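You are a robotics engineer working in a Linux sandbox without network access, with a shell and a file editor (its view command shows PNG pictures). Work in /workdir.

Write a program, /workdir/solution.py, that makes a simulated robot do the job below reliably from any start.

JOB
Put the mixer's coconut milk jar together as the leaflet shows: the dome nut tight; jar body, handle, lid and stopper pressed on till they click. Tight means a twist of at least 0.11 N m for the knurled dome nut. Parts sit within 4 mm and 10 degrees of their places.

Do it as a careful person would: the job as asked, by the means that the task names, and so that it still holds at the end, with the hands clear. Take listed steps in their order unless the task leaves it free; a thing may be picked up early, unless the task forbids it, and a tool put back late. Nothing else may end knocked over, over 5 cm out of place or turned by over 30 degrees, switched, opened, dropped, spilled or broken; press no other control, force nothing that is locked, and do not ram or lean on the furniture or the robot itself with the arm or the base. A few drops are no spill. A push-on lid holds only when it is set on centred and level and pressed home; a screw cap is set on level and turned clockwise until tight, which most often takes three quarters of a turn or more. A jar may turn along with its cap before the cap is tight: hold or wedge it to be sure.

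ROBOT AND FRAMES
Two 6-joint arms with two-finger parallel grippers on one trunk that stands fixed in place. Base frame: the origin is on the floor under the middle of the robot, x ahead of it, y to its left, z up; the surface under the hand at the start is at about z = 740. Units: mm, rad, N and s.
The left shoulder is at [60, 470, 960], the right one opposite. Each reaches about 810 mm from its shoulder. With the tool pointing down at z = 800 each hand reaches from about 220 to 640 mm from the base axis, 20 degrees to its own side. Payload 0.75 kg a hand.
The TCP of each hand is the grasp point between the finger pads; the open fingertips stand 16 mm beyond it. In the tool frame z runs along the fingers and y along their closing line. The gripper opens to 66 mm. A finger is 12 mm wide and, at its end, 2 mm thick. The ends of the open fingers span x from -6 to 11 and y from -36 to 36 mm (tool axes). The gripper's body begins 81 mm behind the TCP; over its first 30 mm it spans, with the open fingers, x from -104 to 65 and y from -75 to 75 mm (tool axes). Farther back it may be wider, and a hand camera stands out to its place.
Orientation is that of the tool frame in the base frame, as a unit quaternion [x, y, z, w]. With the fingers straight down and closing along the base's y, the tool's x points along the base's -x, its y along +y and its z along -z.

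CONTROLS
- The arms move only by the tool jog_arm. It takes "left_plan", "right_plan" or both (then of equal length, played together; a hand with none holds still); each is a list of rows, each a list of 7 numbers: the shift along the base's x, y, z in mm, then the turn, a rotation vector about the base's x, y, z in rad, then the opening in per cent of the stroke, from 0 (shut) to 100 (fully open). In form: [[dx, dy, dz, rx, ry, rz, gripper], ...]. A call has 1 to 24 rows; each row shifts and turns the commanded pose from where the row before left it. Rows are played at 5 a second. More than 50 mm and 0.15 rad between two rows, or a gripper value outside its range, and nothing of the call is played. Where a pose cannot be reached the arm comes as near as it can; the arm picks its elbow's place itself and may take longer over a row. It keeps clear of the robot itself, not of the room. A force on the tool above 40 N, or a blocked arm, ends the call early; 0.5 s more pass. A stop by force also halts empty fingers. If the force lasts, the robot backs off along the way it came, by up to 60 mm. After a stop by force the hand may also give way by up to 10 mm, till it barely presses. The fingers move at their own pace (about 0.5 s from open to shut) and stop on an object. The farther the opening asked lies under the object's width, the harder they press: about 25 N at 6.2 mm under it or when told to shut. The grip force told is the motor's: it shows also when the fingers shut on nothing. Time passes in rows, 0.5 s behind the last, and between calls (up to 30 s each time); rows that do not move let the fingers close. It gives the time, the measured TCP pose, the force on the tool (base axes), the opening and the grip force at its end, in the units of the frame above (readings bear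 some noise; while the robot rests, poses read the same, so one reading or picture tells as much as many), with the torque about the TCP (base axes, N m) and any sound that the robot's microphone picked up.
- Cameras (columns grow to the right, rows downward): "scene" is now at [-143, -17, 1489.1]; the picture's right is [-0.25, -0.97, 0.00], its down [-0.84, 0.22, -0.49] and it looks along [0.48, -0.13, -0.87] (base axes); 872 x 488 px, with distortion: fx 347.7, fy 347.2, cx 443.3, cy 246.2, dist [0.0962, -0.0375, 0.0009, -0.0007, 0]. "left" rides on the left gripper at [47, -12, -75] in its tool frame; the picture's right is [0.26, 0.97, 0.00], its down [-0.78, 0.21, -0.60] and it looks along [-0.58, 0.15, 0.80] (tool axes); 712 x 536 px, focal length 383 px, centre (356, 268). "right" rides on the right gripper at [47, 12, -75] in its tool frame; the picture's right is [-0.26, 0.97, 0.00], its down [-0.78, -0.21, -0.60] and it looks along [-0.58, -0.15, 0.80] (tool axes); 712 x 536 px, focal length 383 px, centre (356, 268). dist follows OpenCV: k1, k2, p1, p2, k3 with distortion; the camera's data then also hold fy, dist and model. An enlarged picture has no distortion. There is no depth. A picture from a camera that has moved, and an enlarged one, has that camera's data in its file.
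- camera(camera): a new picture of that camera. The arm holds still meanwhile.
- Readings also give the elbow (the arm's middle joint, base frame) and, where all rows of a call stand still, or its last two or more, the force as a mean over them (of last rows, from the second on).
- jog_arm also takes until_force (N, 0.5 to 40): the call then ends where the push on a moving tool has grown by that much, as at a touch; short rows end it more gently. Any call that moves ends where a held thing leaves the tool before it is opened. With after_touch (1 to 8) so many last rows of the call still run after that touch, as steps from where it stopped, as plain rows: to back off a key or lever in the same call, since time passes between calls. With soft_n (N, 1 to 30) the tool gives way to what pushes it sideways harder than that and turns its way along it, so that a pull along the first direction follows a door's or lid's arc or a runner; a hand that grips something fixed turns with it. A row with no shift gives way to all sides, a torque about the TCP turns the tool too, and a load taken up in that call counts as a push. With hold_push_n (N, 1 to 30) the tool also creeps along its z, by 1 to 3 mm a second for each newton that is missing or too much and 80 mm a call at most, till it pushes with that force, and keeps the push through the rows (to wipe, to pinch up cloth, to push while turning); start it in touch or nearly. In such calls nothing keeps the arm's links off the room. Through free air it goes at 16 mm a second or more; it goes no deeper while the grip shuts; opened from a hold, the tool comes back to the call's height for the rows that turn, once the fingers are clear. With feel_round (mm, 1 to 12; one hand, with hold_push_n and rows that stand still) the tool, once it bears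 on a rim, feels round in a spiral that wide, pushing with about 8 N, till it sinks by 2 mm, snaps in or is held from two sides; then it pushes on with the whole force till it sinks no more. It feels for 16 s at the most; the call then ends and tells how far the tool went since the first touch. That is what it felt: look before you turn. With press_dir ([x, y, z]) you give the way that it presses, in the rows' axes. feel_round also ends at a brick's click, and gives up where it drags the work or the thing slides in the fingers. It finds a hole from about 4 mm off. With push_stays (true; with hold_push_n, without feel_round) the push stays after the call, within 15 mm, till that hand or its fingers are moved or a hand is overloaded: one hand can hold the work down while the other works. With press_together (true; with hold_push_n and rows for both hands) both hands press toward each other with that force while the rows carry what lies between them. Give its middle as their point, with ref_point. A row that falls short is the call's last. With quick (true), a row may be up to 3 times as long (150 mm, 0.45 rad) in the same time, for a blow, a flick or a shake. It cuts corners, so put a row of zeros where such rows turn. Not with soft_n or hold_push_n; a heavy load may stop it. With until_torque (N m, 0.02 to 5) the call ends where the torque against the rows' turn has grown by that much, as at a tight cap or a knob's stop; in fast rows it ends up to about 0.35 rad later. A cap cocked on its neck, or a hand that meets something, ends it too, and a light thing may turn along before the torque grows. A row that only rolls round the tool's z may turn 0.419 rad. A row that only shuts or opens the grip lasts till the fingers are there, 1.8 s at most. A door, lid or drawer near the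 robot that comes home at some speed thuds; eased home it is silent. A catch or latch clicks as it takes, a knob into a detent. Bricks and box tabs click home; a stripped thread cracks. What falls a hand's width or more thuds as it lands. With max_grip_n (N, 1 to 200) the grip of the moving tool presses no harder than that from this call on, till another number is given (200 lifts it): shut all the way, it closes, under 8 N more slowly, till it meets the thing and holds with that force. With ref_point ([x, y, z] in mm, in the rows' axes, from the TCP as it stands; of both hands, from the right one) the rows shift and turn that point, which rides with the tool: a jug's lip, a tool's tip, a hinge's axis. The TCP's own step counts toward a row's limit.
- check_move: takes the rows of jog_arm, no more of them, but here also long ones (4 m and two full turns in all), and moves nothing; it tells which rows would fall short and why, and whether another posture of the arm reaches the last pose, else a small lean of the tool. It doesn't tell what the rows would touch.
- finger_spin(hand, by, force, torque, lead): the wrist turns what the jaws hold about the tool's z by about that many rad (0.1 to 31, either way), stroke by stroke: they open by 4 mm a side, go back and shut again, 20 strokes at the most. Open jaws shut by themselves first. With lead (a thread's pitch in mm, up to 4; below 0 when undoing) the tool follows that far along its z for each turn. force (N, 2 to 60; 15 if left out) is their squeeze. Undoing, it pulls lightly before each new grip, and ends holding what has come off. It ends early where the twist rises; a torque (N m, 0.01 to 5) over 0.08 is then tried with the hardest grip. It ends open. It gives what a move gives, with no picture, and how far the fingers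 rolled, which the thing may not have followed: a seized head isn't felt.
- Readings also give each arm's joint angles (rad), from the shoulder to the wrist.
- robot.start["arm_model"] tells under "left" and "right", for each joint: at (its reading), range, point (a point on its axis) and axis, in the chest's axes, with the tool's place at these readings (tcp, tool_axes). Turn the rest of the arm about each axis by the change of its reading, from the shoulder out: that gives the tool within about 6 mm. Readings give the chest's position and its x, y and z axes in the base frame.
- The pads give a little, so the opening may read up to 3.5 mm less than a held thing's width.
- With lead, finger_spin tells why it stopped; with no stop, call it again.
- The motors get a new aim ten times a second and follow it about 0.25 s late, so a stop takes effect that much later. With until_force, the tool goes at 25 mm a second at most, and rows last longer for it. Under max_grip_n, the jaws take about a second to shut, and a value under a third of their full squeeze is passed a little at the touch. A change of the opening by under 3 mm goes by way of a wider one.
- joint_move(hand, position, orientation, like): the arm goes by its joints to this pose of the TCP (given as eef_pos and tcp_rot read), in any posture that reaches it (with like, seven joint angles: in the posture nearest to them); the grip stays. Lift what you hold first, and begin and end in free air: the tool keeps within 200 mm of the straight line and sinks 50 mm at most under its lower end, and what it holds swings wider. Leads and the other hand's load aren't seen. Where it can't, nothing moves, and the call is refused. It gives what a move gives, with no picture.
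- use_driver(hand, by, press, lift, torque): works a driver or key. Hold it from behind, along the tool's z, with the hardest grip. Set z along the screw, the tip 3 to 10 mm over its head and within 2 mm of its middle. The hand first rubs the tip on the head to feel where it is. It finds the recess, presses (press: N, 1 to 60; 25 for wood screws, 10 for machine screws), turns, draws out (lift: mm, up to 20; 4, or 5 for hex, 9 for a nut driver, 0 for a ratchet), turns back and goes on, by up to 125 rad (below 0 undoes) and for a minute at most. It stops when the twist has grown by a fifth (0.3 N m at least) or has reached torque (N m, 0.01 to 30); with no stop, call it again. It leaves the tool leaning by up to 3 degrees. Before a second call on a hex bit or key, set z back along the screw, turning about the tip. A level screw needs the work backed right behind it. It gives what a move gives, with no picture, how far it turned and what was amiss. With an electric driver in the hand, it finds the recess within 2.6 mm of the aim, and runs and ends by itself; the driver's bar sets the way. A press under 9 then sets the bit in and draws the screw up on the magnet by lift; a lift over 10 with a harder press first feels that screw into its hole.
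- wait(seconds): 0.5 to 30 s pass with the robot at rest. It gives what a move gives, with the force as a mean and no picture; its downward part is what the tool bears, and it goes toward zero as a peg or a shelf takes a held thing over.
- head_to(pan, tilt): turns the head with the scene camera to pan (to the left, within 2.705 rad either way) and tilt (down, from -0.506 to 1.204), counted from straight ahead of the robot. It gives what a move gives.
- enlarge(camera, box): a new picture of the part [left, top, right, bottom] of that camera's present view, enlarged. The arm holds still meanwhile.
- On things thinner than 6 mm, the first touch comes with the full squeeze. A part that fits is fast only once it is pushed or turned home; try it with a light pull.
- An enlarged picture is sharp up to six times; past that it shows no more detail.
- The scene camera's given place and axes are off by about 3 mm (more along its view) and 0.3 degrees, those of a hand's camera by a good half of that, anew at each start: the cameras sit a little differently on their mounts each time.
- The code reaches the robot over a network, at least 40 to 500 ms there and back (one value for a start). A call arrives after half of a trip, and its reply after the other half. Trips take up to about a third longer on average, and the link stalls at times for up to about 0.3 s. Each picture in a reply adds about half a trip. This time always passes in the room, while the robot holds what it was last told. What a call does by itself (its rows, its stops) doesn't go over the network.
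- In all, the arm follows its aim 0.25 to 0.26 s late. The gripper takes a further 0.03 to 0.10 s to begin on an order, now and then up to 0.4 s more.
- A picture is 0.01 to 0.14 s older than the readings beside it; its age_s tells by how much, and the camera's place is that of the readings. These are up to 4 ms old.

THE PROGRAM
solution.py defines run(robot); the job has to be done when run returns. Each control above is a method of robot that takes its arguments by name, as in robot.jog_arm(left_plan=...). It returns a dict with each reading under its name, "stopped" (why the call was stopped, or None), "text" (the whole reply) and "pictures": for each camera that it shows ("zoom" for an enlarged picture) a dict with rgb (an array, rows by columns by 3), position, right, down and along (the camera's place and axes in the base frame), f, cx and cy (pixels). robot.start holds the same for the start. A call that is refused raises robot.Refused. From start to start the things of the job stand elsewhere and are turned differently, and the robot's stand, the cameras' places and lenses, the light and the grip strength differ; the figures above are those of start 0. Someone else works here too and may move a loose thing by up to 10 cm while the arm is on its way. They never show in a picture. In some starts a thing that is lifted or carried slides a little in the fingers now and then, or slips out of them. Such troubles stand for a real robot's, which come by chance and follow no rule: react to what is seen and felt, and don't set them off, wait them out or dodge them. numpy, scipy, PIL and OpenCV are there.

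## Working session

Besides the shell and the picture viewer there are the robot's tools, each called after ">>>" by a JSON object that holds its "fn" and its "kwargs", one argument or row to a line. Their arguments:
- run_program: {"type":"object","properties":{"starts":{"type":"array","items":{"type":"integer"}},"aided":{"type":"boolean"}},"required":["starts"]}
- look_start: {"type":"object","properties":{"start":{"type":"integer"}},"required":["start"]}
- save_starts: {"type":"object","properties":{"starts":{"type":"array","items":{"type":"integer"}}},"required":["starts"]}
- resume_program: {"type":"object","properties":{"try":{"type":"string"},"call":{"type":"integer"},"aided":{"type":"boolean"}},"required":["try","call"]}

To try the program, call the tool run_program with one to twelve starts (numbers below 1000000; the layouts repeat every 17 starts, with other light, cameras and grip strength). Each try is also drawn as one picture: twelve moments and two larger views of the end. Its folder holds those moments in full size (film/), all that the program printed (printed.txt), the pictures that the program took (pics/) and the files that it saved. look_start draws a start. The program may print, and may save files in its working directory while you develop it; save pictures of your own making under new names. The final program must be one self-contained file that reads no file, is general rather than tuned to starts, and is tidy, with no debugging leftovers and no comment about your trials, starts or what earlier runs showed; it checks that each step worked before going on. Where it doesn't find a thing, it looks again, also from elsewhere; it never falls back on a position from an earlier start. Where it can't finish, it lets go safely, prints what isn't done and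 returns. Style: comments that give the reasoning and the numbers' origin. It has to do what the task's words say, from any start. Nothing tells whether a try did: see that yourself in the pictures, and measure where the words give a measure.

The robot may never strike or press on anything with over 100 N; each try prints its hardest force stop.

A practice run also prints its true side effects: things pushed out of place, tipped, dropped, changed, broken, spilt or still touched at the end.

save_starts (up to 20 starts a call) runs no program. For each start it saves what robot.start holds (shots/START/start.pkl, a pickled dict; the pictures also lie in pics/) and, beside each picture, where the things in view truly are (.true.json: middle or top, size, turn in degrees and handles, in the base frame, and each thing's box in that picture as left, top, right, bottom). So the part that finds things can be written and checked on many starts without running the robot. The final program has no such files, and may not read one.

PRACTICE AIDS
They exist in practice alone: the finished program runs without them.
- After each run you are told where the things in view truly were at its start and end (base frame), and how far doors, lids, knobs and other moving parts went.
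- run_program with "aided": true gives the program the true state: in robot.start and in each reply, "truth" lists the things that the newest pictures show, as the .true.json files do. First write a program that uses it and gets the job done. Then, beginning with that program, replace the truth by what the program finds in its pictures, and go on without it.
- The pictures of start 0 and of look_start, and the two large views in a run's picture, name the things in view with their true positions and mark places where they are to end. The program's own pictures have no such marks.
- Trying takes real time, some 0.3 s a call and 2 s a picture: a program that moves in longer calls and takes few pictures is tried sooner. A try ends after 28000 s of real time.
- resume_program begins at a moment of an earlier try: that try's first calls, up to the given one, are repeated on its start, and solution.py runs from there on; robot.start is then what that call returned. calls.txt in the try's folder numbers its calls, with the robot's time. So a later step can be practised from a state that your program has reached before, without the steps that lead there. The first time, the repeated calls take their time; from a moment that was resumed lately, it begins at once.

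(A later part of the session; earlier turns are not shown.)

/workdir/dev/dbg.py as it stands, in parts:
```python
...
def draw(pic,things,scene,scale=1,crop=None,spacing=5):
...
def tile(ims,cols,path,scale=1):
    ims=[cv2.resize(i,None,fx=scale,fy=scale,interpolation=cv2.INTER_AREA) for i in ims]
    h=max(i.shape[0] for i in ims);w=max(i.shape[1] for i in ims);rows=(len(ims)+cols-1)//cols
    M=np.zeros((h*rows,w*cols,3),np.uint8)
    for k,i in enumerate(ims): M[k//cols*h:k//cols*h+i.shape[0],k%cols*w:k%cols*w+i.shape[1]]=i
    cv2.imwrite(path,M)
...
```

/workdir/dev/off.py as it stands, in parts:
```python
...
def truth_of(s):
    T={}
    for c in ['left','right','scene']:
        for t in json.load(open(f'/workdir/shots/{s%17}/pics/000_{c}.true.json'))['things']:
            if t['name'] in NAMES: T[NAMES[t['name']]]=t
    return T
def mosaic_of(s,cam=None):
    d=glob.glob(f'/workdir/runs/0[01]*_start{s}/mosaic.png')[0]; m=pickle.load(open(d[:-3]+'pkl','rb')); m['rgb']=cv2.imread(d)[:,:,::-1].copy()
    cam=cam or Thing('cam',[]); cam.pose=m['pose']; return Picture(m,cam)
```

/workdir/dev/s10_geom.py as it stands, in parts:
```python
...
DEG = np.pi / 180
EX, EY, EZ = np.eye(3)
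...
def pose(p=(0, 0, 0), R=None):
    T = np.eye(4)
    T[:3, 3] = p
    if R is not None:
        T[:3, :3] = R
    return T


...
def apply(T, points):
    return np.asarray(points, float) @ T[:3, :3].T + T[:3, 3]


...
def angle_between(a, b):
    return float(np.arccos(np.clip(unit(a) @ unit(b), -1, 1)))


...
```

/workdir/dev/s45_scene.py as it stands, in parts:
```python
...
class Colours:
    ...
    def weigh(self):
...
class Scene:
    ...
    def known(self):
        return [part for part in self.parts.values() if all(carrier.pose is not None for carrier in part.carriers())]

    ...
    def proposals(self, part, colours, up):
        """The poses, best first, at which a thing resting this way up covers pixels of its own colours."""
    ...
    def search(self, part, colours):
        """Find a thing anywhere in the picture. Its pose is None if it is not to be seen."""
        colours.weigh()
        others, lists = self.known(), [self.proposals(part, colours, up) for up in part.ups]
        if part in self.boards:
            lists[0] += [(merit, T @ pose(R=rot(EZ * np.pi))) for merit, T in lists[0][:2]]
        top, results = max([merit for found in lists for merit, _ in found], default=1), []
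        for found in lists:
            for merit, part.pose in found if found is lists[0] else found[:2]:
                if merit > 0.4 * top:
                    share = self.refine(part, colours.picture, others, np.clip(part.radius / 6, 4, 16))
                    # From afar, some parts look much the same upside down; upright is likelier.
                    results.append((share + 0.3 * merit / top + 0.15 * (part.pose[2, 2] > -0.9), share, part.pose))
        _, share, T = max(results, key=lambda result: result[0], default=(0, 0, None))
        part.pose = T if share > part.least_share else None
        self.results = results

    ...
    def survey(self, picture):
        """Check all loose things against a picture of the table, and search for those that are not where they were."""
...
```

```bash
cd /workdir/dev; cat s60_plan.py s70_work.py
```

```text
# ---------------------------------------------------------------------------
# Planning: which hand takes a part how, where there is room, and by which way.
# ---------------------------------------------------------------------------
def shell(xs, ys, zs, spacing=10.0):
    """Points on the faces of a box."""
    lines = [np.linspace(low, high, int((high - low) / spacing) + 2) for low, high in (xs, ys, zs)]
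    grid = np.stack(np.meshgrid(*lines), axis=-1).reshape(-1, 3)
    return grid[np.any((grid == grid.min(axis=0)) | (grid == grid.max(axis=0)), axis=1)]


def finger_points():
    """Points round one shut finger, from its sections (z, least x, greatest x, thickness)."""
    sections = np.array([(-81, -28, 31, 29), (-52, -28, 31, 29), (-42, -23, 22, 28), (-20, -15, 17, 19), (16.7, -2, 9, 1)])
    rings = []
    for z in (16.7, 13, 9, 5, 0, -6, -13, -20, -28, -36, -44, -52, -61, -71):
        low, high, thickness = (np.interp(z, sections[:, 0], sections[:, k]) for k in (1, 2, 3))
        ring_ = shell((low, high), (0.07 * max(-z, 0), thickness), (z - 99, z + 99), 5.0 if z > -10 else 9.0)
        rings.append(np.unique(ring_[np.abs(ring_[:, 2] - z) < 98][:, :2], axis=0) @ np.eye(2, 3) + EZ * z)
    return np.vstack(rings)


# The rail, motor, bracket, camera and wrist, measured in the head camera's pictures.
HAND_POINTS = np.vstack([shell((-20, 22), (-75, 75), (-104, -81)), shell((-44, 20), (-22, 22), (-137, -104), 14),
                         shell((-118, -44), (-27, 27), (-146, -104), 14), shell((22, 65), (-26, 26), (-98, -72)),
                         shell((-36, 36), (-36, 36), (-228, -137), 18)])
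FINGER_POINTS = finger_points()


def hand_shape(opening):
    """Points on the hand, and the room that each needs: the farther from the fingertips, the less sure its place."""
    finger_ = FINGER_POINTS + EY * opening / 2
    points = np.vstack([finger_, finger_ * [1, -1, 1], HAND_POINTS])
    return points, np.minimum(0.5 + 0.07 * (PAD[2] - points[:, 2]), 9.0)


class Room:
    """Some of the scene's things, as obstacles."""
    AMPLE = 30.0

    def __init__(self, scene, without=(), more=()):
        self.scene = scene
        clouds = [part.cloud()[part.materials != WOOD] for part in scene.known() if part not in without]
        self.points = np.vstack(clouds + list(more) + [np.zeros((1, 3))])
        self.tree = cKDTree(self.points)

    def distance(self, points):
        return np.minimum(self.tree.query(points, distance_upper_bound=self.AMPLE)[0], self.AMPLE)

    def clearance(self, tool, shape):
        """The room to spare between the obstacles and a shape that rides with the tool, and under it."""
        points, margins = apply(tool, shape[0]), shape[1]
        return np.min(self.distance(points) - margins), np.min(points[:, 2] - self.scene.ground(points) - margins)

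    def rise_to_clear(self, cloud):
        """How far something must go straight up to be above all that stands in it or within 12 mm of it."""
        def cells(points):
            return tuple(np.clip((points[:, :2] + [0, 900]) // 4, 0, 449).astype(int).T)

        heights = np.zeros((450, 450), np.float32)
        np.maximum.at(heights, cells(self.points), self.points[:, 2])
        return float(np.max(cv2.dilate(heights, np.ones((7, 7)))[cells(cloud)] - cloud[:, 2]))


class Grips:
    """All the ways to take one part: tool poses in its frame, each with the width held and a cost."""

    def __init__(self, name):
        self.poses, self.widths, self.openings, self.costs = [], [], [], []
        round_ = np.arange(0, 360, 15) * DEG
        if name in ("bush", "spacer", "nut", "lid", "stopper"):
            height, width, bite = {"bush": (4.5, 25, 4), "spacer": (4.5, 18.7, 4), "nut": (8, 24.6, 5.5),
                                   "lid": (22, 37.6, 7), "stopper": (24, 19.6, 5.5)}[name]
            for angle in round_:
                # The nut is turned by rolling the tool, so it belongs on the tool's axis.
                self._add(EZ * height, heading(angle), width, bite, ahead=0.5 if name == "nut" else PAD[0])
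        elif "beater" in name:
            four = name.startswith("four")
            for angle in (45, 135, 225, 315) if four else (90, 270):
                self._add(EZ * 4.5, heading(angle * DEG), 25 if four else 18.5, 4, leans=20 if four else 40)
        elif name == "handle":
            for sign in (1, -1):
                self._add((12, 0, 79), sign * EY, 20.6, 6)
                self._add((28, 0, 79), sign * EY, 20.6, 6, cost=0.3)
                for height in (30, 50, 68):
                    self._add((43.3, 0, height), sign * EY, 21.8, 7, cost=1.0)
                for height in (18, 34, 50):
                    self._add((43.3, 0, height), sign * EX, 15.7, 7, cost=1.0, gap=5)
        else:
            # Rings too wide for the gripper are pinched by their wall.
            radius, height, width, bite, flare = {"foot": (51, 39.5, 7.5, 6.5, 0), "gasket": (42.7, 5.5, 7, 2.5, 0),
                                                  "sleeve": (35.6, 90, 3.2, 8, 0), "body": (56.6, 96, 1.5, 9, 0.131)}[name]
            for angle in round_:
                for sign in (1, -1):
                    self._add(radius * heading(angle) + EZ * height, sign * unit(heading(angle) - flare * EZ), width, bite, leans=50)
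        self.poses, self.widths = np.array(self.poses), np.array(self.widths)
        # What the hand's camera cannot see of a part, it cannot steer.
        points = Part(name).points[::20]
        seen = np.array([apply(inv(grip @ MOUNTS["right"]), points) for grip in self.poses])
        self.costs = np.array(self.costs) + 8 * np.mean(seen[..., 1] < -0.68 * seen[..., 2], axis=1)

    def _add(self, contact, closing, width, bite, leans=170, ahead=PAD[0], cost=0.0, gap=9):
        """Grips that close along one line through the contact, with the fingertips bite mm beyond it."""
        down = unit(closing * closing[2] - EZ)
        upright = np.c_[np.cross(closing, down), closing, down]
        for R in turns(closing, np.arange(-leans, leans + 1, 10) * DEG) @ upright:
            self.poses.append(pose(contact - R @ [ahead, 0, PAD[2] - bite], R))
            self.widths.append(width)
            self.openings.append(width + 2 * gap)
            self.costs.append(cost)


GRIPS = {name: Grips(name) for name in SHAPES if name not in FURNITURE}


class Move:
    """A plan to take a part from where it lies to a pose with one grip; final if that pose is one of its goals."""

    def __init__(self, arm, part, index, goal, lift, drop, final):
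        self.arm, self.part, self.goal, self.lift, self.drop, self.final = arm, part, goal, lift, drop, final
        grips = GRIPS[part.name]
        self.grip, self.width, self.opening = grips.poses[index], grips.widths[index], grips.openings[index]
        self.release = self.width + 10


class Planner:
    """Finds the cheapest chain of moves that brings a part to one of some goal poses.

    Where no grip suits both ends, because the part lies on its side or only the
    other arm reaches it, the chain leads over rests on the table.
    """
    MOVE_COST = 7.0

    def __init__(self, scene, arms, part):
        self.scene, self.arms, self.part, self.grips = scene, arms, part, GRIPS[part.name]
        group = scene.group(part)
        self.room = Room(scene, without=group)
        self.own = np.vstack([apply(inv(part.world()) @ p.world(), p.points) for p in group])
        self.own_tree = cKDTree(self.own)
        self.shapes = {opening: hand_shape(opening) for opening in {*self.grips.widths, *self.grips.openings}}
        self.fouled, self.checked = {}, {}

    def rise(self, T):
        """How far above a pose the part is free to move sideways."""
        return max(self.room.rise_to_clear(apply(T, self.own)), 12) + 14

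    def posture_costs(self, poses, rise, lean_scale):
        """For poses that differ by turn and place only: the cost of each arm and grip, obstacles aside."""
        costs = np.full((len(poses), len(self.arms), len(self.grips.poses)), np.inf, np.float32)
        tools = poses[0] @ self.grips.poses
        lean = np.arccos(np.clip(-tools[:, 2, 2], -1, 1))
        points, margins = self.shapes[max(self.shapes)]
        lowest = (tools[:, 2, :3] @ points.T - margins).min(axis=1) + tools[:, 2, 3]
        ground = min(apply(poses[0], self.own)[:, 2].min(), self.scene.ground(poses[0, :3, 3]))
        usable = np.flatnonzero((lean < 95 * DEG) & (lowest > ground - 2))
        tools = poses[:, None] @ self.grips.poses[usable]
        above = tools + rise * np.outer(np.eye(4)[2], np.eye(4)[3])
        for k, arm in enumerate(self.arms):
            costs[:, k, usable] = (np.maximum(awkwardness(inverse(arm.side, tools)), 0.7 * awkwardness(inverse(arm.side, above)))
                                   + (lean[usable] / lean_scale) ** 2 + self.grips.costs[usable])
        return costs

    def crowding(self, T, index):
        """What it costs that things are near a hand which comes down to this grip; inf if it would touch."""
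        grip, width = self.grips.poses[index], self.grips.widths[index]
        points, margins = shape = self.shapes[self.grips.openings[index]]
        if index not in self.fouled:
            self.fouled[index] = np.min(self.own_tree.query(apply(grip, points), distance_upper_bound=10)[0] - 0.5 * margins) < 1
        tool = T @ grip
        key = ((tool[:3] * [20, 20, 20, 1] + 0.01).round().astype(int).tobytes(), width)
        if key not in self.checked and not self.fouled[index]:
            spare, over_ground = self.room.clearance(tool, shape)
            # The open hand comes and goes along its fingers; the shut one lifts and lowers the part.
            for other, on_way in ((backed(tool, 14), shape), (backed(tool, 30), shape), (shifted(tool, EZ * 22), self.shapes[width])):
                spare = min(spare, self.room.clearance(other, on_way)[0]) if spare > 0 else spare
            self.checked[key] = np.inf if spare <= 0 or over_ground < -0.3 else (max(8 - spare, 0) / 4) ** 2
        return np.inf if self.fouled[index] else self.checked[key]

    def rests(self):
        """For each way up that the part can be set down: its poses at some roomy sites, turned every way."""
        sites, spare = free_sites(self.scene, self.part.radius, self.scene.group(self.part))
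        chosen = []
        for k in np.argsort(0.12 * np.linalg.norm(sites[:, :2] - [340, -40], axis=1) - np.minimum(spare, 60)):
            if len(chosen) < 20 and all(norm(sites[k] - other) > 50 for other in chosen):
                chosen.append(sites[k])
        families = []
        for up in SET_DOWN.get(self.part.name, [EZ]) if chosen else []:
            R = turn_between(up, EZ)
            middle = R @ self.part.middle
            lying = pose([-middle[0], -middle[1], -(self.own @ R[2]).min()], R)
            families.append(np.array([pose(site, yaw) @ lying for site in chosen for yaw in turns(EZ, np.arange(12) * 30 * DEG)]))
        return families

    def plan(self, goals, goal_costs=0.0, lean_scale=20 * DEG):
        """The first Move of the cheapest chain, and that chain's cost. lean_scale is the lean that costs 1 at the goal."""
        poses = np.array([self.part.world()] + list(goals))
        ends = len(poses)
        costs = np.concatenate([self.posture_costs(poses[:1], self.rise(poses[0]), 26 * DEG),
                                self.posture_costs(poses[1:], self.rise(poses[1]), lean_scale)])
        costs[costs > 25] = np.inf
        values = np.r_[np.inf, np.ones(ends - 1) * goal_costs]
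        for node, index in zip(*np.nonzero(np.isfinite(costs).any(axis=1))):
            costs[node, :, index] += self.crowding(poses[node], index)
        chain, cost = self._cheapest(costs, values)
        if cost > 2 * self.MOVE_COST + np.min(values):
            families = self.rests()
            poses = np.concatenate([poses] + families)
            costs = np.concatenate([costs] + [self.posture_costs(family, 30, 26 * DEG) for family in families])
            values, done = np.r_[values, np.full(len(poses) - ends, np.inf)], set()
            for _ in range(400):
                chain, cost = self._cheapest(costs, values)
                unchecked = {(node, index) for a, _, index, b in chain for node in (a, b) if node >= ends} - done
                if not unchecked:
                    break
                for node, index in unchecked:
                    crowding = self.crowding(poses[node], index)
                    costs[slice(None) if self.fouled[index] else node, :, index] += crowding
                done |= unchecked
        if not chain:
            raise Setback("no hand has a way to bring the %s to its place" % self.part.name)
        self.chain = [(self.arms[k].name, poses[a], poses[b], index) for a, k, index, b in chain]
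        _, k, index, node = chain[0]
        return Move(self.arms[k], self.part, index, poses[node], self.rise(poses[0]), self.rise(poses[node]), node < ends), cost

    def _cheapest(self, costs, values):
        """Work back from the goals, a move at a time; gives (from, arm, grip, to) for each move from pose 0."""
        flat, rounds, best = costs.reshape(len(costs), -1), [], ([], np.inf)
        for _ in range(4):
            if best[1] < (len(rounds) + 1) * self.MOVE_COST:
                break
            landing = flat + values[:, None].astype(np.float32)
            taking = flat + landing.min(axis=0)
            rounds.append((taking.argmin(axis=1), landing.argmin(axis=0)))
            values = taking.min(axis=1) + self.MOVE_COST
            if values[0] < best[1]:
                chain, node = [], 0
                for holds, targets in rounds[::-1]:
                    chain.append((node, *divmod(holds[node], costs.shape[2]), targets[holds[node]]))
                    node = chain[-1][-1]
                best = (chain, values[0])
        return best


def plan_route(scene, arm, goal):
    """Joint angles, row by row, to a goal posture: as low as leaves the hand and its load 20 mm of room."""
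    load = scene.group(arm.held) if arm.held else []
    room, (points, margins) = Room(scene, without=load), hand_shape(arm.width)
    for part in load:
        cloud = apply(inv(arm.tool), part.cloud()[::len(part.points) // 400 + 1])
        points, margins = np.vstack([points, cloud]), np.r_[margins, np.full(len(cloud), 2.0)]

    def spare(q):
        return min(room.clearance(forward(arm.side, q + arm.error[:6]), (points, margins)))

    ends = [arm.q, goal]
    heights, spares = [forward(arm.side, q)[2, 3] for q in ends], [spare(q) for q in ends]
    best = (-np.inf, None)
    for level in min(heights) + np.array([0, 20, 45, 75, 110, 150, 200, 260]):
        corners = [ends[0]] + [raised(arm.side, q, level - z) for q, z in zip(ends, heights)] + [ends[1]]
        legs = [arm.swing(a, b) for a, b in zip(corners, corners[1:])]
        path = np.array([arm.q] + [q for leg in legs for q in leg])
        fine = np.array([a + (b - a) * share for a, b in zip(path, path[1:]) for share in (0.33, 0.67, 1)])
        # Near its ends a way cannot have more room than they have.
        places = np.array([forward(arm.side, q)[:3, 3] for q in fine])
        needed = np.min([np.full(len(fine), 20.0)] + [
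            s - 4 + 0.15 * np.linalg.norm(places - forward(arm.side, q)[:3, 3], axis=1) for q, s in zip(ends, spares)], axis=0)
        worst = min(spare(q) - need for q, need in zip(fine, needed))
        if worst > best[0] + 1:
            best = (worst, path[1:])
        if worst >= 0:
            break
    if best[0] < -14:
        raise Setback("there is no free way for the %s arm" % arm.name)
    return best[1]


def free_sites(scene, radius, without, spacing=15.0):
    """Places on the table or a board where a disc would lie flat, with each one's distance to the nearest thing."""
    grid = np.stack(np.meshgrid(np.arange(235 + radius, 620, spacing), np.arange(-480, 330, spacing), 0.0), axis=-1).reshape(-1, 3)
    rim = grid[:, None] + (radius + 8) * turns(EZ, np.arange(24) * 15 * DEG)[:, :, 0]
    grid[:, 2] = scene.ground(grid)
    flat = np.all(scene.ground(rim) == grid[:, 2:], axis=1)
    spare = cKDTree(Room(scene, without).points[:, :2]).query(grid[:, :2])[0] - radius
    keep = flat & (spare > 10)
    return grid[keep], spare[keep]
# ---------------------------------------------------------------------------
# Handling: look, take, carry, set down.
# ---------------------------------------------------------------------------
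TOOL_DOWN = np.diag([-1.0, 1.0, -1.0])
# A thing whose edges agree with a picture by less than this share is not there.
SEEN = 0.35


class Handler:
    def __init__(self, robot):
        self.link, self.scene = Link(robot), Scene()
        self.arms = self.link.arms

    def look(self, arm, close=None, seek=None, within=14.0):
        """Fit the hand's pose and all things in view to its camera's picture; tells how well each agrees.

        close is a part to take an enlarged picture of as well, seek one that may be off by up to within mm.
        """
        scene, camera = self.scene, arm.camera
        pictures = [self.link.picture(arm)]
        if close is not None:
            pictures.append(self.link.close_up(arm, close.centre() + 1.15 * (close.cloud() - close.centre())))
        wide, prior = pictures[0], arm.camera_prior()
        things, hiding = scene.known(), scene.known() + arm.fingers
        variances = np.diag(prior[1])
        doubt = 2.2 * wide.f * np.sqrt(variances[3:].max() + variances[:3].max() / 200 ** 2)
        if doubt > 14:
            shift, _ = best_shift(wide, [t for t in things if camera not in t.carriers()], hiding, min(doubt, 60))
            camera.pose = camera.pose @ pose(R=rot(np.array([shift[1], -shift[0], 0]) / wide.f))
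        counts = np.bincount(Edges(wide, things, hiding).owner, minlength=len(things))
        things = [thing for thing, count in zip(things, counts) if count > 3 or thing is seek]
        priors = {c: (c.pose, c.spread) for thing in things for c in thing.carriers() if isinstance(c, Part)}
        priors[camera] = prior
        shares, spreads = fit([wide], things, hiding, priors, (30, 20, 12, 7, 4, 3) if doubt > 14 else (14, 8, 4, 3))
        if seek is not None:
            middle = seek.centre()
            shift, _ = best_shift(wide, scene.group(seek), hiding, within * wide.f / norm(middle - camera.pose[:3, 3]))
            found = shifted(seek.world(), wide.point_at(wide.pixel_of(middle) + shift, middle[2]) - middle)
            seek.pose = seek.pose @ inv(seek.world()) @ found
            priors[seek] = (seek.pose, seek.spread)
        if seek is not None or close is not None:
            shares, spreads = fit(pictures, things, hiding, priors, (8, 5, 3))
        arm.learn(prior, spreads[camera])
        self.pictures = pictures
        return shares

    def park(self, arm):
        """Take a hand out of the other's way and out of the head camera's view."""
        goal = inverse(arm.side, pose([250, -490 * arm.side - 30, 1060], TOOL_DOWN))
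        if np.abs(arm.q - goal)[:3].max() > 0.1:
            arm.follow(plan_route(self.scene, arm, goal))

    def travel(self, arm, goal):
        for other in self.arms:
            if other is not arm:
                self.park(other)
        if not arm.follow(plan_route(self.scene, arm, goal)):
            raise Setback("the %s arm was stopped on its way" % arm.name)

    @staticmethod
    def aim(arm, goal, point, tolerance):
        """Bring a point of the tool frame to within tolerance mm of its place, seen from above."""
        for _ in range(4):
            here = apply(arm.tool, point)
            miss, step = apply(goal, point) - here, step_between(arm.tool, goal)
            if norm(miss[:2]) > 3.5 or abs(miss[2]) > 2.5 or norm(step[3:5]) > 2.5 * DEG:
                arm.line(goal)
            elif norm(miss[:2]) > tolerance or abs(step[5]) > 1.5 * DEG:
                arm.nudge(here, miss, step[5])
            else:
                break

    def take(self, move):
        arm, part = move.arm, move.part

        def above(height):
            return backed(part.world() @ move.grip, height)

        arm.opening = move.opening
        self.travel(arm, facing(arm.side, raised(arm.side, arm.joints_for(above(40)), 70), part.centre()))
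        self.look(arm, close=part, seek=part)
        arm.line(above(30))
        self.look(arm)
        self.aim(arm, above(30), PAD, 1.5)
        arm.line(above(0), pace=12)
        self.look(arm)
        self.aim(arm, above(0), PAD, 0.8)
        arm.grip(0)
        if abs(arm.width - move.width) > 4:
            raise Setback("the fingers missed the " + part.name)
        part.ride_with(arm.camera)
        part.spread, arm.held = spread(1.5, 3), part
        arm.line(shifted(arm.tool, EZ * move.lift), pace=15)
        self.look(arm, close=part)

    @staticmethod
    def tool_for(arm, goal):
        """The tool pose that puts the held part at the goal pose."""
        return goal @ inv(arm.held.world()) @ arm.tool

    def let_go(self, arm, opening, rise):
        arm.follow([arm.q], free=False)
        arm.held = None
        arm.grip(opening)
        arm.line(backed(arm.tool, 30), pace=15)
        arm.follow(arm.swing(arm.q, raised(arm.side, arm.q, rise)))
```

```bash
cd /workdir/dev; cat harness.py x1.py e19.py d1.py dall.sh; cat e14.py
```

```text
# ======================= development harness =======================
import pickle, time, os, traceback, sys, json, glob
np.set_printoptions(precision=2,suppress=True,linewidth=200)
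exec(open('/workdir/dev/dbg.py').read())
class Log:
    def __init__(s,robot,base=0):
        s.r=robot; s.start=robot.start; s.Refused=robot.Refused; s.log=[('start',{},s.strip(robot.start))]; s.base=base
    def strip(s,d):
        d=dict(d); d['pictures']={c:{k:v for k,v in p.items() if k!='rgb'} for c,p in d.get('pictures',{}).items()}; return d
    def __getattr__(s,n):
        def f(**k):
            r=getattr(s.r,n)(**k); s.log.append((n,k,s.strip(r))); s.last=r
            return r
        return f
    def count(s): return s.base+len(s.log)-1
    def save(s): pickle.dump(s.log,open('log.pkl','wb'))
def ori(yaw=0,lean=0,side=0):
    return rot(EZ*yaw*DEG)@rot(-EY*lean*DEG)@rot(EX*side*DEG)@np.diag([-1.,1,-1])
class _P(pickle.Pickler):
    def persistent_id(s,o):
        if isinstance(o,Log): return 'robot'
        if isinstance(o,type) and globals().get(o.__name__) is o: return 'class:'+o.__name__
        if isinstance(o,(Lathe,Hull)): return _solid_ids.get(id(o))
class _U(pickle.Unpickler):
    def persistent_load(s,i):
        if i=='robot': return RB
        if i.startswith('class:'): return globals()[i[6:]]
        _,n,k=i.split(':'); return (SHAPES[n] if n in SHAPES else FINGERS[int(n)])[int(k)]
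_solid_ids={id(o):'solid:%s:%d'%(n,k) for D in (SHAPES,FINGERS) for n,l in D.items() for k,o in enumerate(l)}
def checkpoint(name,state):
    state[0].reply=None; _P(open("cp_%s.pkl"%name,"wb")).dump((RB.count(),state)); print('[cp %s call %d]'%(name,RB.count()))
def restore(run_,name):
    n,state=_U(open('/workdir/runs/%s/cp_%s.pkl'%(run_,name),'rb')).load(); RB.base=n
    for a in state[0].arms: a.take_readings(RB.start)
    return state
def run(robot):
    global RB
    RB=Log(robot)
    try: main(RB)
    finally: RB.save()
NSHOT=[0]; WATCH=['foot']
_look=Handler.look
def look_(self,arm,close=None,seek=None,**k):
    before=arm.tool; P={p:p.world() for p in self.scene.known()}; rel={p:p.pose for p in P}
    sh=_look(self,arm,close,seek,**k); NSHOT[0]+=1; allt=self.scene.known()+arm.fingers
    cv2.imwrite('look%03d.jpg'%NSHOT[0],np.hstack([draw(p,allt,allt) for p in self.pictures])); self.pictures=None
    W=[p for p in sh if p in (close,seek,arm.held) or p.name in WATCH]
    d=lambda s:'%.1fmm %.1fd'%(norm(s[:3]),norm(s[3:])/DEG)
    print(' look',NSHOT[0],'#%d'%RB.count(),'tool',d(step_between(before,arm.tool)),'|',' | '.join('%s %.2f/%d %s'%(p.name[:8],*sh[p],d(step_between(rel[p],p.pose))) for p in W))
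    return sh
Handler.look=look_
def rep(arm,tag=''):
    r=arm.link.reply
    t=r['text']; snd=[l.split('; the commanded')[0] for l in t.split('\n') if not any(l.startswith(k) for k in ('left_','right_','clock','chest','head','left joints allow','right joints allow'))]
    print(tag,'#%d'%RB.count(),'tool',arm.tool[:3,3].round(1),'F',arm.force,'w %.1f'%arm.width,snd or '')
def truth(*names):
    t=RB.last.get('truth'); t=t['things'] if isinstance(t,dict) else t
    if t: print('  TRUE',' | '.join('%s %s y%s t%s'%(x['name'][-8:],x['centre'],x['yaw'],x['tilt']) for x in t if any(n in x['name'] for n in names) and 'board' not in x['name']))
def rel(sc,part): 
    T=inv(sc['foot'].world())@part.world(); print('  rel',part.name,T[:3,3].round(1),'tilt',(T[:2,2]*57.3).round(1),'yaw %.1f'%(wrap(yaw_of(T),min(part.period,np.pi/2) or 1e-6)/DEG))
def show(m):
    if m is None: print('NO MOVE'); return
    a,b=m.part.world()@m.grip,m.goal@m.grip
    print('MOVE',m.part.name,m.arm.name,'final',m.final,'lean %.0f %.0f'%tuple(angle_between(T[:3,2],-EZ)/DEG for T in(a,b)),'q',inverse(m.arm.side,a),inverse(m.arm.side,b),'lift %.0f drop %.0f'%(m.lift,m.drop),'goal',m.goal[:3,3].round())
def survey(H):
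    L,sc=H.link,H.scene
    for a in L.arms: H.park(a)
    L.turn_head(-0.13,0.85)
    p=L.mosaic(np.array([(x,y,z) for x in(200,730) for y in(-700,460) for z in (740,860)]),(3,2))
    C=Colours(p)
    for n in ['leaflet','large board','small board','foot','lid','gasket','sleeve','body','handle','stopper','nut']:
        part=sc[n]; sh=sc.search(part,C,sc.known())
        if part.pose is None: print(n,'none'); continue
        if n in('foot','body'): sc.find_turn(part,p,[o for o in sc.known() if o is not part])
        C.explain(part)
        if n=='small board':
            for m,at in PEGS.items(): sc[m].pose=part.pose@pose([*at,19]); C.explain(sc[m])
    for part in sc.known():
        part.spread=spread(3,4)
        if angle_between(part.pose[:3,2],EZ)<4*DEG:
            part.pose=pose(part.pose[:3,3],rot(EZ*yaw_of(part.pose)))
            part.pose[2,3]=sc.ground(part.pose[:3,3])+7*(part.name in PEGS) if part.name not in FURNITURE else 740
            part.spread=spread((3,3,.1),(.05,.05,2 if part.name in FURNITURE else 6))
    cv2.imwrite('mosaic.png',draw(p,sc.known(),sc.known()))
def yaws(T,n): return [T@pose(R=rot(EZ*2*np.pi*k/n)) for k in range(n)]
def stage(H,arm,goal,h,tol=None,see=True,pace=12):
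    "goal: function giving the goal pose"
    part=arm.held; T=lambda: H.tool_for(arm,shifted(goal(),EZ*h))
    arm.line(T(),pace=pace,free=tol is not None); rep(arm,'h%d'%h)
    if see: H.look(arm)
    if tol: H.aim(arm,T(),apply(inv(arm.tool),part.world()[:3,3]),tol)
    if part.name!='foot': rel(H.scene,part)
    truth(part.name,'foot')
def carry(H,m):
    show(m); H.take(m); arm=m.arm; print('  in hand',step_between(inv(m.grip),inv(arm.tool)@m.part.world())*[1,1,1,57.3,57.3,57.3]); truth(m.part.name)
    H.travel(arm,arm.joints_for(H.tool_for(arm,shifted(m.goal,EZ*m.drop)))); H.look(arm)
def seated(H,part,T):
    part.rides_with=None; part.pose=T; part.ride_with(H.scene['foot']); part.spread=spread(1,2)

def plan(H,part,goals,**k):
    t=time.time(); P=Planner(H.scene,H.arms,part); m,c=P.plan(goals,**k); L=lambda T,i: round(angle_between((T@P.grips.poses[i])[:3,2],-EZ)/DEG)
    print('plan %.1fs cost %.1f'%(time.time()-t,c),[(n,L(a,i),L(b,i),b[:2,3].round().tolist(),b[2,:3].round(1).tolist()) for n,a,b,i in P.chain]); return m
def set_down(H,m):
    arm,part=m.arm,m.part
    arm.line(H.tool_for(arm,shifted(m.goal,-EZ*1.5)),pace=6,free=False); rep(arm,'down')
    part.rides_with=None; part.pose=m.goal; part.spread=spread(3,5); H.let_go(arm,m.release,40); H.look(arm,close=part,seek=part); truth(part.name)

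def pushes(H,arm,top,step=3):
    f0=0
    for f in range(step,top+1,step):
        ok=arm.press(f,f0); f0=f; rep(arm,'press%d'%f)
        if 'heard' in arm.link.reply['text'] or not ok: return True
def fetch(H,part,goals,**k):
    while True:
        m=plan(H,part,goals,**k); carry(H,m)
        if m.final: return m
        set_down(H,m)
def move_foot(H):
    sc=H.scene; foot=sc['foot']
    S,spare=free_sites(sc,66,[foot]); d=lambda s: np.linalg.norm((S-shoulder(s))[:,:2],axis=1)
    k=np.argmin(d(-1)+5*np.maximum(d(1)-540,0)+2*np.maximum(25-spare,0)); print(S[k],d(1)[k],d(-1)[k],spare[k])
    m=fetch(H,foot,yaws(pose(S[k]),24)); set_down(H,m); foot.pose=pose([*foot.pose[:2,3],S[k][2]],rot(EZ*yaw_of(foot.pose))); foot.spread=spread((3,3,.1),(.05,.05,6))
def put(H,name,h,stages,n=24,force=0,hp=None):
    sc=H.scene; foot=sc['foot']; part=sc[name]; hp=hp or h
    m=fetch(H,part,yaws(foot.pose@pose([0,0,hp]),n)); arm=m.arm
    G=inv(foot.pose)@m.goal; G=pose(R=rot(EZ*np.round(yaw_of(G)/(2*np.pi/n))*2*np.pi/n)); goal=lambda: foot.pose@G
    for s in stages: stage(H,arm,goal,*s)
    if force: pushes(H,arm,force)
    seated(H,part,goal()@pose([0,0,h])); H.let_go(arm,m.release,40); H.look(arm,close=part); rel(sc,part); truth(name,'foot')
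def main(rb):
    H=Handler(rb); survey(H); sc=H.scene; foot=sc['foot']
    move_foot(H)
    put(H,'gasket',30,[(52,.6),(42,None,True,3)],hp=44)
    put(H,'sleeve',30.8,[(72,1.5),(46,.7),(29,None,True,4)])
    put(H,'body',38,[(138,1.5),(54,.7),(38,None,True,4)],n=4,force=15)
    checkpoint('body',(H.link,H))
    body=sc['body']; m=fetch(H,sc['handle'],[body.world()@pose([64.3,0,14.1])]); H.look(m.arm,close=m.part); truth('handle','body')
    checkpoint('handle',(H.link,H,m))
exec(open('/workdir/dev/off.py').read())
import time
for s in map(int,sys.argv[1:]):
    p=mosaic_of(s); T=truth_of(s); sc=Scene(); out=[]; t00=time.time(); sc.survey(p)
    off=np.median([sc[n].centre()-T[n]['centre'] for n in T if sc[n].pose is not None and n not in FURNITURE],axis=0)*[1,1,0]
    for n in SEARCH_ORDER:
        part=sc[n]
        if part.pose is None: out.append(n+' NONE'); continue
        if n in T and n!='leaflet':
            e=part.centre()-T[n]['centre']-off; tilt=angle_between(part.pose[:3,2],EZ)/DEG; dy=wrap(yaw_of(part.pose)-T[n]['yaw']*DEG,part.period or 1e-6)/DEG
            if norm(e)>8+5*(n=='body') or abs(tilt-T[n]['tilt'])>5 or (abs(dy)>6 and n!='handle'): out.append('%s e%s tilt %.0f/%d dyaw %.0f'%(n,e.round(),tilt,T[n]['tilt'],dy))
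    print(s,'%.0fs'%(time.time()-t00),off.round(),' | '.join(out),flush=True)
    cv2.imwrite(f'/workdir/pics/det{s}.png',draw(p,sc.known(),sc.known())); pickle.dump({n:(q.pose,q.spread) for n,q in sc.parts.items()},open(f'/workdir/dev/sc{s}.pkl','wb'))
export OMP_NUM_THREADS=1; (python3 d1.py 17 18 19 20 21 22 23 24 25 > o1.txt 2>&1 & python3 d1.py 26 27 28 29 30 31 32 33 > o2.txt 2>&1; wait); cut -c1-250 o1.txt o2.txt
def main(rb):
    L,sc=restore('022_start17','two'); arm=L.arms[0]; foot=sc['foot']; part=sc['nut']
    arm.line(shifted(arm.tool,EZ*20)); look(L,sc,arm,loud=True,watch=['foot'])
    pick(L,sc,arm,part,grip_pose([0,0,2.5],150*DEG-yaw_of(part.pose),x=0.5),24.4); truth('nut'); bring(L,sc,arm,part,86)
    for h in (76,70):
        lower(L,sc,arm,part,h)
    for k in range(7):
        q=arm.q[5]; done=arm.roll(2.8,force=2 if k<5 else 10,until_torque=.25); rep(arm,None,'roll %.2f'%(arm.q[5]-q)); L.picture(arm); truth('nut','foot')
        if not done: break
        arm.follow([arm.q],free=False); arm.grip(38); arm.roll(-2.8)
        if arm.held: part.pose=seat(sc,part,72,part.world()); part.rides_with=None; part.ride_with(foot); arm.held=None; part.spread=spread((.3,.3,1),.5)
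        look(L,sc,arm,tag='_o',watch=['foot',part.name]); 
        R=turn_between(arm.tool[:3,2],-EZ)@arm.tool[:3,:3]; goal=pose(apply(foot.world(),[0,0,max(72-k*.9,67)+3.5])-R@[0.5,0,TIP],R); e=err(arm,goal)
        if abs(e[2])>2: arm.line(goal)
        settle(arm,goal,tol=1.0,n=2); arm.grip(0)
    for f in (10,10,10,15,15,20,20,28,28,28):
        done=arm.roll(arm.q[5]+.12,pace=.04,force=f); rep(arm,None,'more %d q%.3f'%(f,arm.q[5])); L.picture(arm); truth('nut','foot')
```

```bash
cd /workdir/dev; cat off.py dbg.py; python3 - <<'E'
import re
s=open('s45_scene.py').read()
s=s.replace("0.15 * (part.pose[2, 2] > -0.9)","0.15 * (part.pose[2, 2] > 0.8)")
open('s45_scene.py','w').write(s)
E
cat > d2.py <<'E'
exec(open('/workdir/dev/off.py').read())
s=int(sys.argv[1]); names=sys.argv[2:]
p=mosaic_of(s); T=truth_of(s); sc=Scene()
_s=Scene.search
def se(self,part,colours):
    if part.name in names:
        colours.weigh()
        for up in part.ups: print(part.name,up,[(round(float(m),2),apply(X,part.middle).round().tolist()) for m,X in self.proposals(part,colours,up)])
    _s(self,part,colours)
    if part.name in names:
        print('TRUE',T.get(part.name))
        for a,b,X in sorted(self.results,key=lambda r:-r[0]): print('  %.2f %.2f'%(a,b),apply(X,part.middle).round(),'tilt %.0f'%(angle_between(X[:3,2],EZ)/DEG))
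Scene.search=se
sc.survey(p)
E
export OMP_NUM_THREADS=1; (python3 d2.py 17 body > o1.txt & python3 d2.py 22 body sleeve handle > o2.txt; wait); cat o1.txt o2.txt | cut -c1-400
```

```text
# offline loader
import sys
for f in ['s10_geom','s20_solids','s30_kin','s40_vision','s42_parts','s45_scene','s50_arm','s55_link','s60_plan','dbg']: exec(open(f'/workdir/dev/{f}.py').read())
NAMES={'jar foot':'foot','jar body':'body','filter sleeve':'sleeve','milk jar lid':'lid','white stopper':'stopper','red gasket':'gasket','knurled dome nut':'nut','jar handle':'handle','beater parts board':'small board','jar parts board':'large board','black seal bush':'bush','brass spacer':'spacer','four-armed beater':'four-armed beater','two-armed beater':'two-armed beater','jar leaflet':'leaflet'}
def truth_of(s):
    T={}
    for c in ['left','right','scene']:
        for t in json.load(open(f'/workdir/shots/{s%17}/pics/000_{c}.true.json'))['things']:
            if t['name'] in NAMES: T[NAMES[t['name']]]=t
    return T
def mosaic_of(s,cam=None):
    d=glob.glob(f'/workdir/runs/0[01]*_start{s}/mosaic.png')[0]; m=pickle.load(open(d[:-3]+'pkl','rb')); m['rgb']=cv2.imread(d)[:,:,::-1].copy()
    cam=cam or Thing('cam',[]); cam.pose=m['pose']; return Picture(m,cam)
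import json,glob,pickle,os
def load_pic(path,camera=None):
    d=json.load(open(path[:-4]+'.json')); d['rgb']=cv2.imread(path)[:,:,::-1].copy()
    if camera is None: camera=Thing('cam',[],camera_pose(d))
    return Picture(d,camera)
def draw(pic,things,scene,scale=1,crop=None,spacing=5):
    e=Edges(pic,things,scene,spacing); im=pic.rgb[:,:,::-1].copy()
    px=pic.project(e.in_camera()) if len(e.local) else np.zeros((0,2))
    if crop is not None:
        x0,y0,x1,y1=[int(v) for v in crop]; x0=max(x0,0);y0=max(y0,0); im=im[y0:y1,x0:x1]; px=px-[x0,y0]
    im=cv2.resize(im,None,fx=scale,fy=scale,interpolation=cv2.INTER_CUBIC)
    for p,c,a in zip(px,e.crease,e.any_step):
        q=((p+0.5)*scale-0.5)*16
        cv2.circle(im,(int(q[0]),int(q[1])),14,(0,255,255) if c else ((255,0,255) if a else (0,0,255)),-1,cv2.LINE_AA,4)
    return im
def tile(ims,cols,path,scale=1):
    ims=[cv2.resize(i,None,fx=scale,fy=scale,interpolation=cv2.INTER_AREA) for i in ims]
    h=max(i.shape[0] for i in ims);w=max(i.shape[1] for i in ims);rows=(len(ims)+cols-1)//cols
    M=np.zeros((h*rows,w*cols,3),np.uint8)
    for k,i in enumerate(ims): M[k//cols*h:k//cols*h+i.shape[0],k%cols*w:k%cols*w+i.shape[1]]=i
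    cv2.imwrite(path,M)
np.set_printoptions(precision=2,suppress=True,linewidth=200)
def plot(panels,cols,path,w=800,h=170):
    "panels: list of lists of 1-d series"
    ims=[]; col=[(0,0,0),(0,0,255),(255,0,0),(0,150,0)]
    for S in panels:
        im=np.full((h,w,3),255,np.uint8); lo=min(np.min(s) for s in S); hi=max(np.max(s) for s in S)+1e-9
        st=10**np.floor(np.log10((hi-lo)/1.5))
        for g in np.arange(np.ceil(lo/st)*st,hi,st):
            y=int(h-6-(g-lo)/(hi-lo)*(h-12)); cv2.line(im,(0,y),(w,y),(210,210,210)); cv2.putText(im,'%g'%g,(0,y),0,.3,(90,90,90))
        for s,c in zip(S,col):
            P=np.c_[np.linspace(25,w-5,len(s)),h-6-(np.array(s)-lo)/(hi-lo)*(h-12)].astype(np.int32)
            cv2.polylines(im,[P],False,c,1,cv2.LINE_AA)
            for p in P: cv2.circle(im,tuple(map(int,p)),2,c,-1)
        cv2.rectangle(im,(0,0),(w-1,h-1),(0,0,0)); ims.append(im)
    tile(ims,cols,path)
body [0. 0. 1.] [(0.09, [603.0, 181.0, 792.0]), (0.09, [546.0, 287.0, 804.0]), (0.09, [546.0, 152.0, 804.0]), (0.09, [603.0, 181.0, 792.0]), (0.08, [613.0, 181.0, 792.0]), (0.08, [565.0, 172.0, 804.0])]
body [ 0.    0.99 -0.13] [(0.13, [584.0, 172.0, 817.0]), (0.13, [536.0, 287.0, 817.0]), (0.13, [555.0, 152.0, 817.0]), (0.13, [536.0, 306.0, 817.0]), (0.12, [517.0, 316.0, 817.0]), (0.12, [536.0, 172.0, 817.0])]
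body [-0. -0. -1.] [(0.12, [603.0, 162.0, 792.0]), (0.1, [613.0, 181.0, 792.0]), (0.1, [555.0, 162.0, 804.0]), (0.1, [603.0, 181.0, 792.0]), (0.1, [603.0, 181.0, 792.0]), (0.09, [565.0, 181.0, 804.0])]
TRUE {'name': 'jar body', 'centre': [520.0, 153.0, 804.0], 'size': [137.0, 116.0, 105.0], 'yaw': -97.0, 'tilt': 0, 'foot_top_z': [752.0, 857.0], 'box': [277, 145, 335, 203]}
  0.55 0.25 [571. 172. 817.] tilt 98
  0.54 0.19 [564. 184. 805.] tilt 0
  0.54 0.19 [515. 283. 809.] tilt 6
  0.53 0.19 [530. 149. 807.] tilt 3
  0.51 0.22 [522. 280. 818.] tilt 99
  0.51 0.17 [627. 197. 804.] tilt 2
  0.48 0.14 [555. 162. 806.] tilt 2
  0.47 0.14 [534. 168. 806.] tilt 2
  0.46 0.20 [595. 148. 806.] tilt 177
  0.34 0.11 [569. 166. 805.] tilt 179
body [0. 0. 1.] [(0.11, [584.0, 210.0, 792.0]), (0.11, [613.0, 201.0, 792.0]), (0.1, [574.0, 181.0, 792.0]), (0.1, [623.0, 220.0, 792.0]), (0.09, [574.0, 191.0, 792.0]), (0.09, [584.0, 191.0, 792.0])]
body [ 0.    0.99 -0.13] [(0.15, [613.0, 220.0, 805.0]), (0.14, [584.0, 239.0, 805.0]), (0.14, [555.0, 181.0, 817.0]), (0.14, [574.0, 191.0, 805.0]), (0.12, [565.0, 201.0, 817.0]), (0.12, [584.0, 229.0, 805.0])]
body [-0. -0. -1.] [(0.11, [632.0, 210.0, 792.0]), (0.11, [603.0, 191.0, 792.0]), (0.1, [623.0, 210.0, 792.0]), (0.1, [555.0, 181.0, 804.0]), (0.1, [584.0, 210.0, 792.0]), (0.1, [623.0, 210.0, 792.0])]
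TRUE {'name': 'jar body', 'centre': [489.0, 119.0, 804.0], 'size': [137.0, 116.0, 105.0], 'yaw': -91.0, 'tilt': 0, 'foot_top_z': [752.0, 857.0], 'box': [319, 171, 376, 225]}
  0.59 0.22 [589. 196. 805.] tilt 3
  0.53 0.16 [577. 198. 805.] tilt 2
  0.52 0.17 [579. 181. 805.] tilt 2
  0.51 0.17 [572. 189. 805.] tilt 2
  0.49 0.19 [618. 202. 802.] tilt 95
  0.47 0.13 [583. 201. 806.] tilt 4
  0.45 0.12 [588. 189. 805.] tilt 2
  0.44 0.16 [573. 230. 817.] tilt 97
  0.44 0.22 [592. 210. 806.] tilt 178
  0.41 0.20 [587. 196. 805.] tilt 178
sleeve [0. 0. 1.] [(0.15, [611.0, 219.0, 789.0]), (0.08, [590.0, 191.0, 789.0]), (0.08, [658.0, 239.0, 789.0]), (0.07, [529.0, 191.0, 801.0])]
sleeve [1. 0. 0.] [(0.16, [624.0, 219.0, 777.0]), (0.16, [624.0, 232.0, 777.0]), (0.15, [611.0, 219.0, 777.0]), (0.15, [624.0, 212.0, 777.0]), (0.14, [617.0, 212.0, 777.0]), (0.13, [611.0, 212.0, 777.0])]
sleeve [-0. -0. -1.] [(0.14, [611.0, 219.0, 789.0]), (0.1, [665.0, 239.0, 789.0]), (0.09, [576.0, 212.0, 789.0]), (0.08, [645.0, 212.0, 789.0])]
TRUE {'name': 'filter sleeve', 'centre': [611.0, 223.0, 789.0], 'size': [75.0, 75.0, 98.0], 'yaw': 161.0, 'tilt': 0, 'foot_top_z': [740.0, 838.0], 'box': [294, 156, 324, 197]}
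  1.09 0.66 [596. 217. 801.] tilt 1
  0.74 0.47 [595. 217. 802.] tilt 179
  0.64 0.34 [608. 220. 792.] tilt 87
  0.49 0.19 [600. 208. 801.] tilt 1
  0.43 0.13 [619. 213. 778.] tilt 89
  0.43 0.12 [663. 237. 790.] tilt 1
  0.42 0.13 [529. 192. 803.] tilt 3
  0.39 0.20 [690. 248. 790.] tilt 179
handle [0. 0. 1.] [(0.1, [520.0, 63.0, 795.0]), (0.09, [531.0, 46.0, 795.0]), (0.09, [531.0, 52.0, 795.0]), (0.05, [531.0, 46.0, 795.0]), (0.04, [531.0, 63.0, 795.0]), (0.03, [520.0, 57.0, 795.0])]
handle [0. 1. 0.] [(0.1, [564.0, 46.0, 763.0]), (0.1, [559.0, 52.0, 763.0]), (0.08, [581.0, 63.0, 751.0]), (0.06, [609.0, 41.0, 751.0]), (0.05, [603.0, 74.0, 751.0]), (0.05, [586.0, 46.0, 751.0])]
handle [-0. -1. -0.] [(0.12, [586.0, 41.0, 751.0]), (0.08, [592.0, 74.0, 751.0]), (0.08, [564.0, 74.0, 763.0]), (0.07, [564.0, 41.0, 763.0]), (0.06, [564.0, 46.0, 763.0]), (0.05, [559.0, 52.0, 763.0])]
handle [0.86 0.   0.51] [(0.13, [581.0, 46.0, 755.0]), (0.13, [559.0, 46.0, 767.0]), (0.1, [570.0, 63.0, 755.0]), (0.09, [586.0, 63.0, 755.0]), (0.08, [547.0, 68.0, 767.0]), (0.07, [553.0, 63.0, 767.0])]
handle [-1. -0. -0.] [(0.11, [586.0, 63.0, 766.0]), (0.07, [553.0, 74.0, 778.0]), (0.07, [598.0, 35.0, 766.0]), (0.07, [575.0, 68.0, 766.0]), (0.06, [547.0, 63.0, 778.0]), (0.06, [564.0, 68.0, 778.0])]
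handle [-0. -0. -1.] [(0.14, [564.0, 68.0, 795.0]), (0.1, [586.0, 68.0, 783.0]), (0.08, [553.0, 68.0, 795.0]), (0.08, [559.0, 63.0, 795.0]), (0.07, [575.0, 74.0, 783.0]), (0.05, [553.0, 63.0, 795.0])]
TRUE {'name': 'jar handle', 'centre': [576.0, 51.0, 762.0], 'size': [52.0, 23.0, 86.0], 'yaw': -56.0, 'tilt': 48, 'foot_top_z': [714.0, 810.0], 'box': [364, 174, 390, 187]}
  0.83 0.45 [498.  64. 795.] tilt 3
  0.72 0.45 [563.  45. 766.] tilt 58
  0.71 0.36 [529.  47. 795.] tilt 0
  0.70 0.40 [550.  67. 795.] tilt 178
  0.65 0.31 [532.  49. 795.] tilt 2
  0.64 0.39 [574.  40. 765.] tilt 92
  0.62 0.42 [551.  64. 796.] tilt 178
  0.59 0.32 [571.  38. 766.] tilt 57
  0.54 0.33 [558.  54. 765.] tilt 88
  0.50 0.32 [567.  73. 763.] tilt 89
  0.49 0.33 [541.  79. 778.] tilt 91
  0.48 0.24 [565.  63. 778.] tilt 91
  0.45 0.23 [566.  49. 763.] tilt 90
```

```bash
cd /workdir/dev; cat > d3.py <<'E'
exec(open('/workdir/dev/off.py').read())
s=int(sys.argv[1]); name=sys.argv[2]
p=mosaic_of(s); sc=Scene()
_s=Scene.search
def se(self,part,colours):
    if part.name==name:
        colours.weigh(); m=np.bincount(part.materials).argmax()
        a=draw(p,self.known(),self.known()); h,w=colours.gains[0].shape
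        a=cv2.resize(a,(w,h),interpolation=cv2.INTER_AREA)
        g=np.dstack([(colours.gains[m]*120+128).astype(np.uint8)]*3); c=np.dstack([colours.clutter*255,colours.explained*200,colours.table*100]).astype(np.uint8)
        tile([a,g,c],2,'/workdir/pics/d3.png',1000/w*0.8); sys.exit()
    _s(self,part,colours)
Scene.search=se
sc.survey(p)
E
OMP_NUM_THREADS=1 python3 d3.py 17 body
```

```text
(no output)
```

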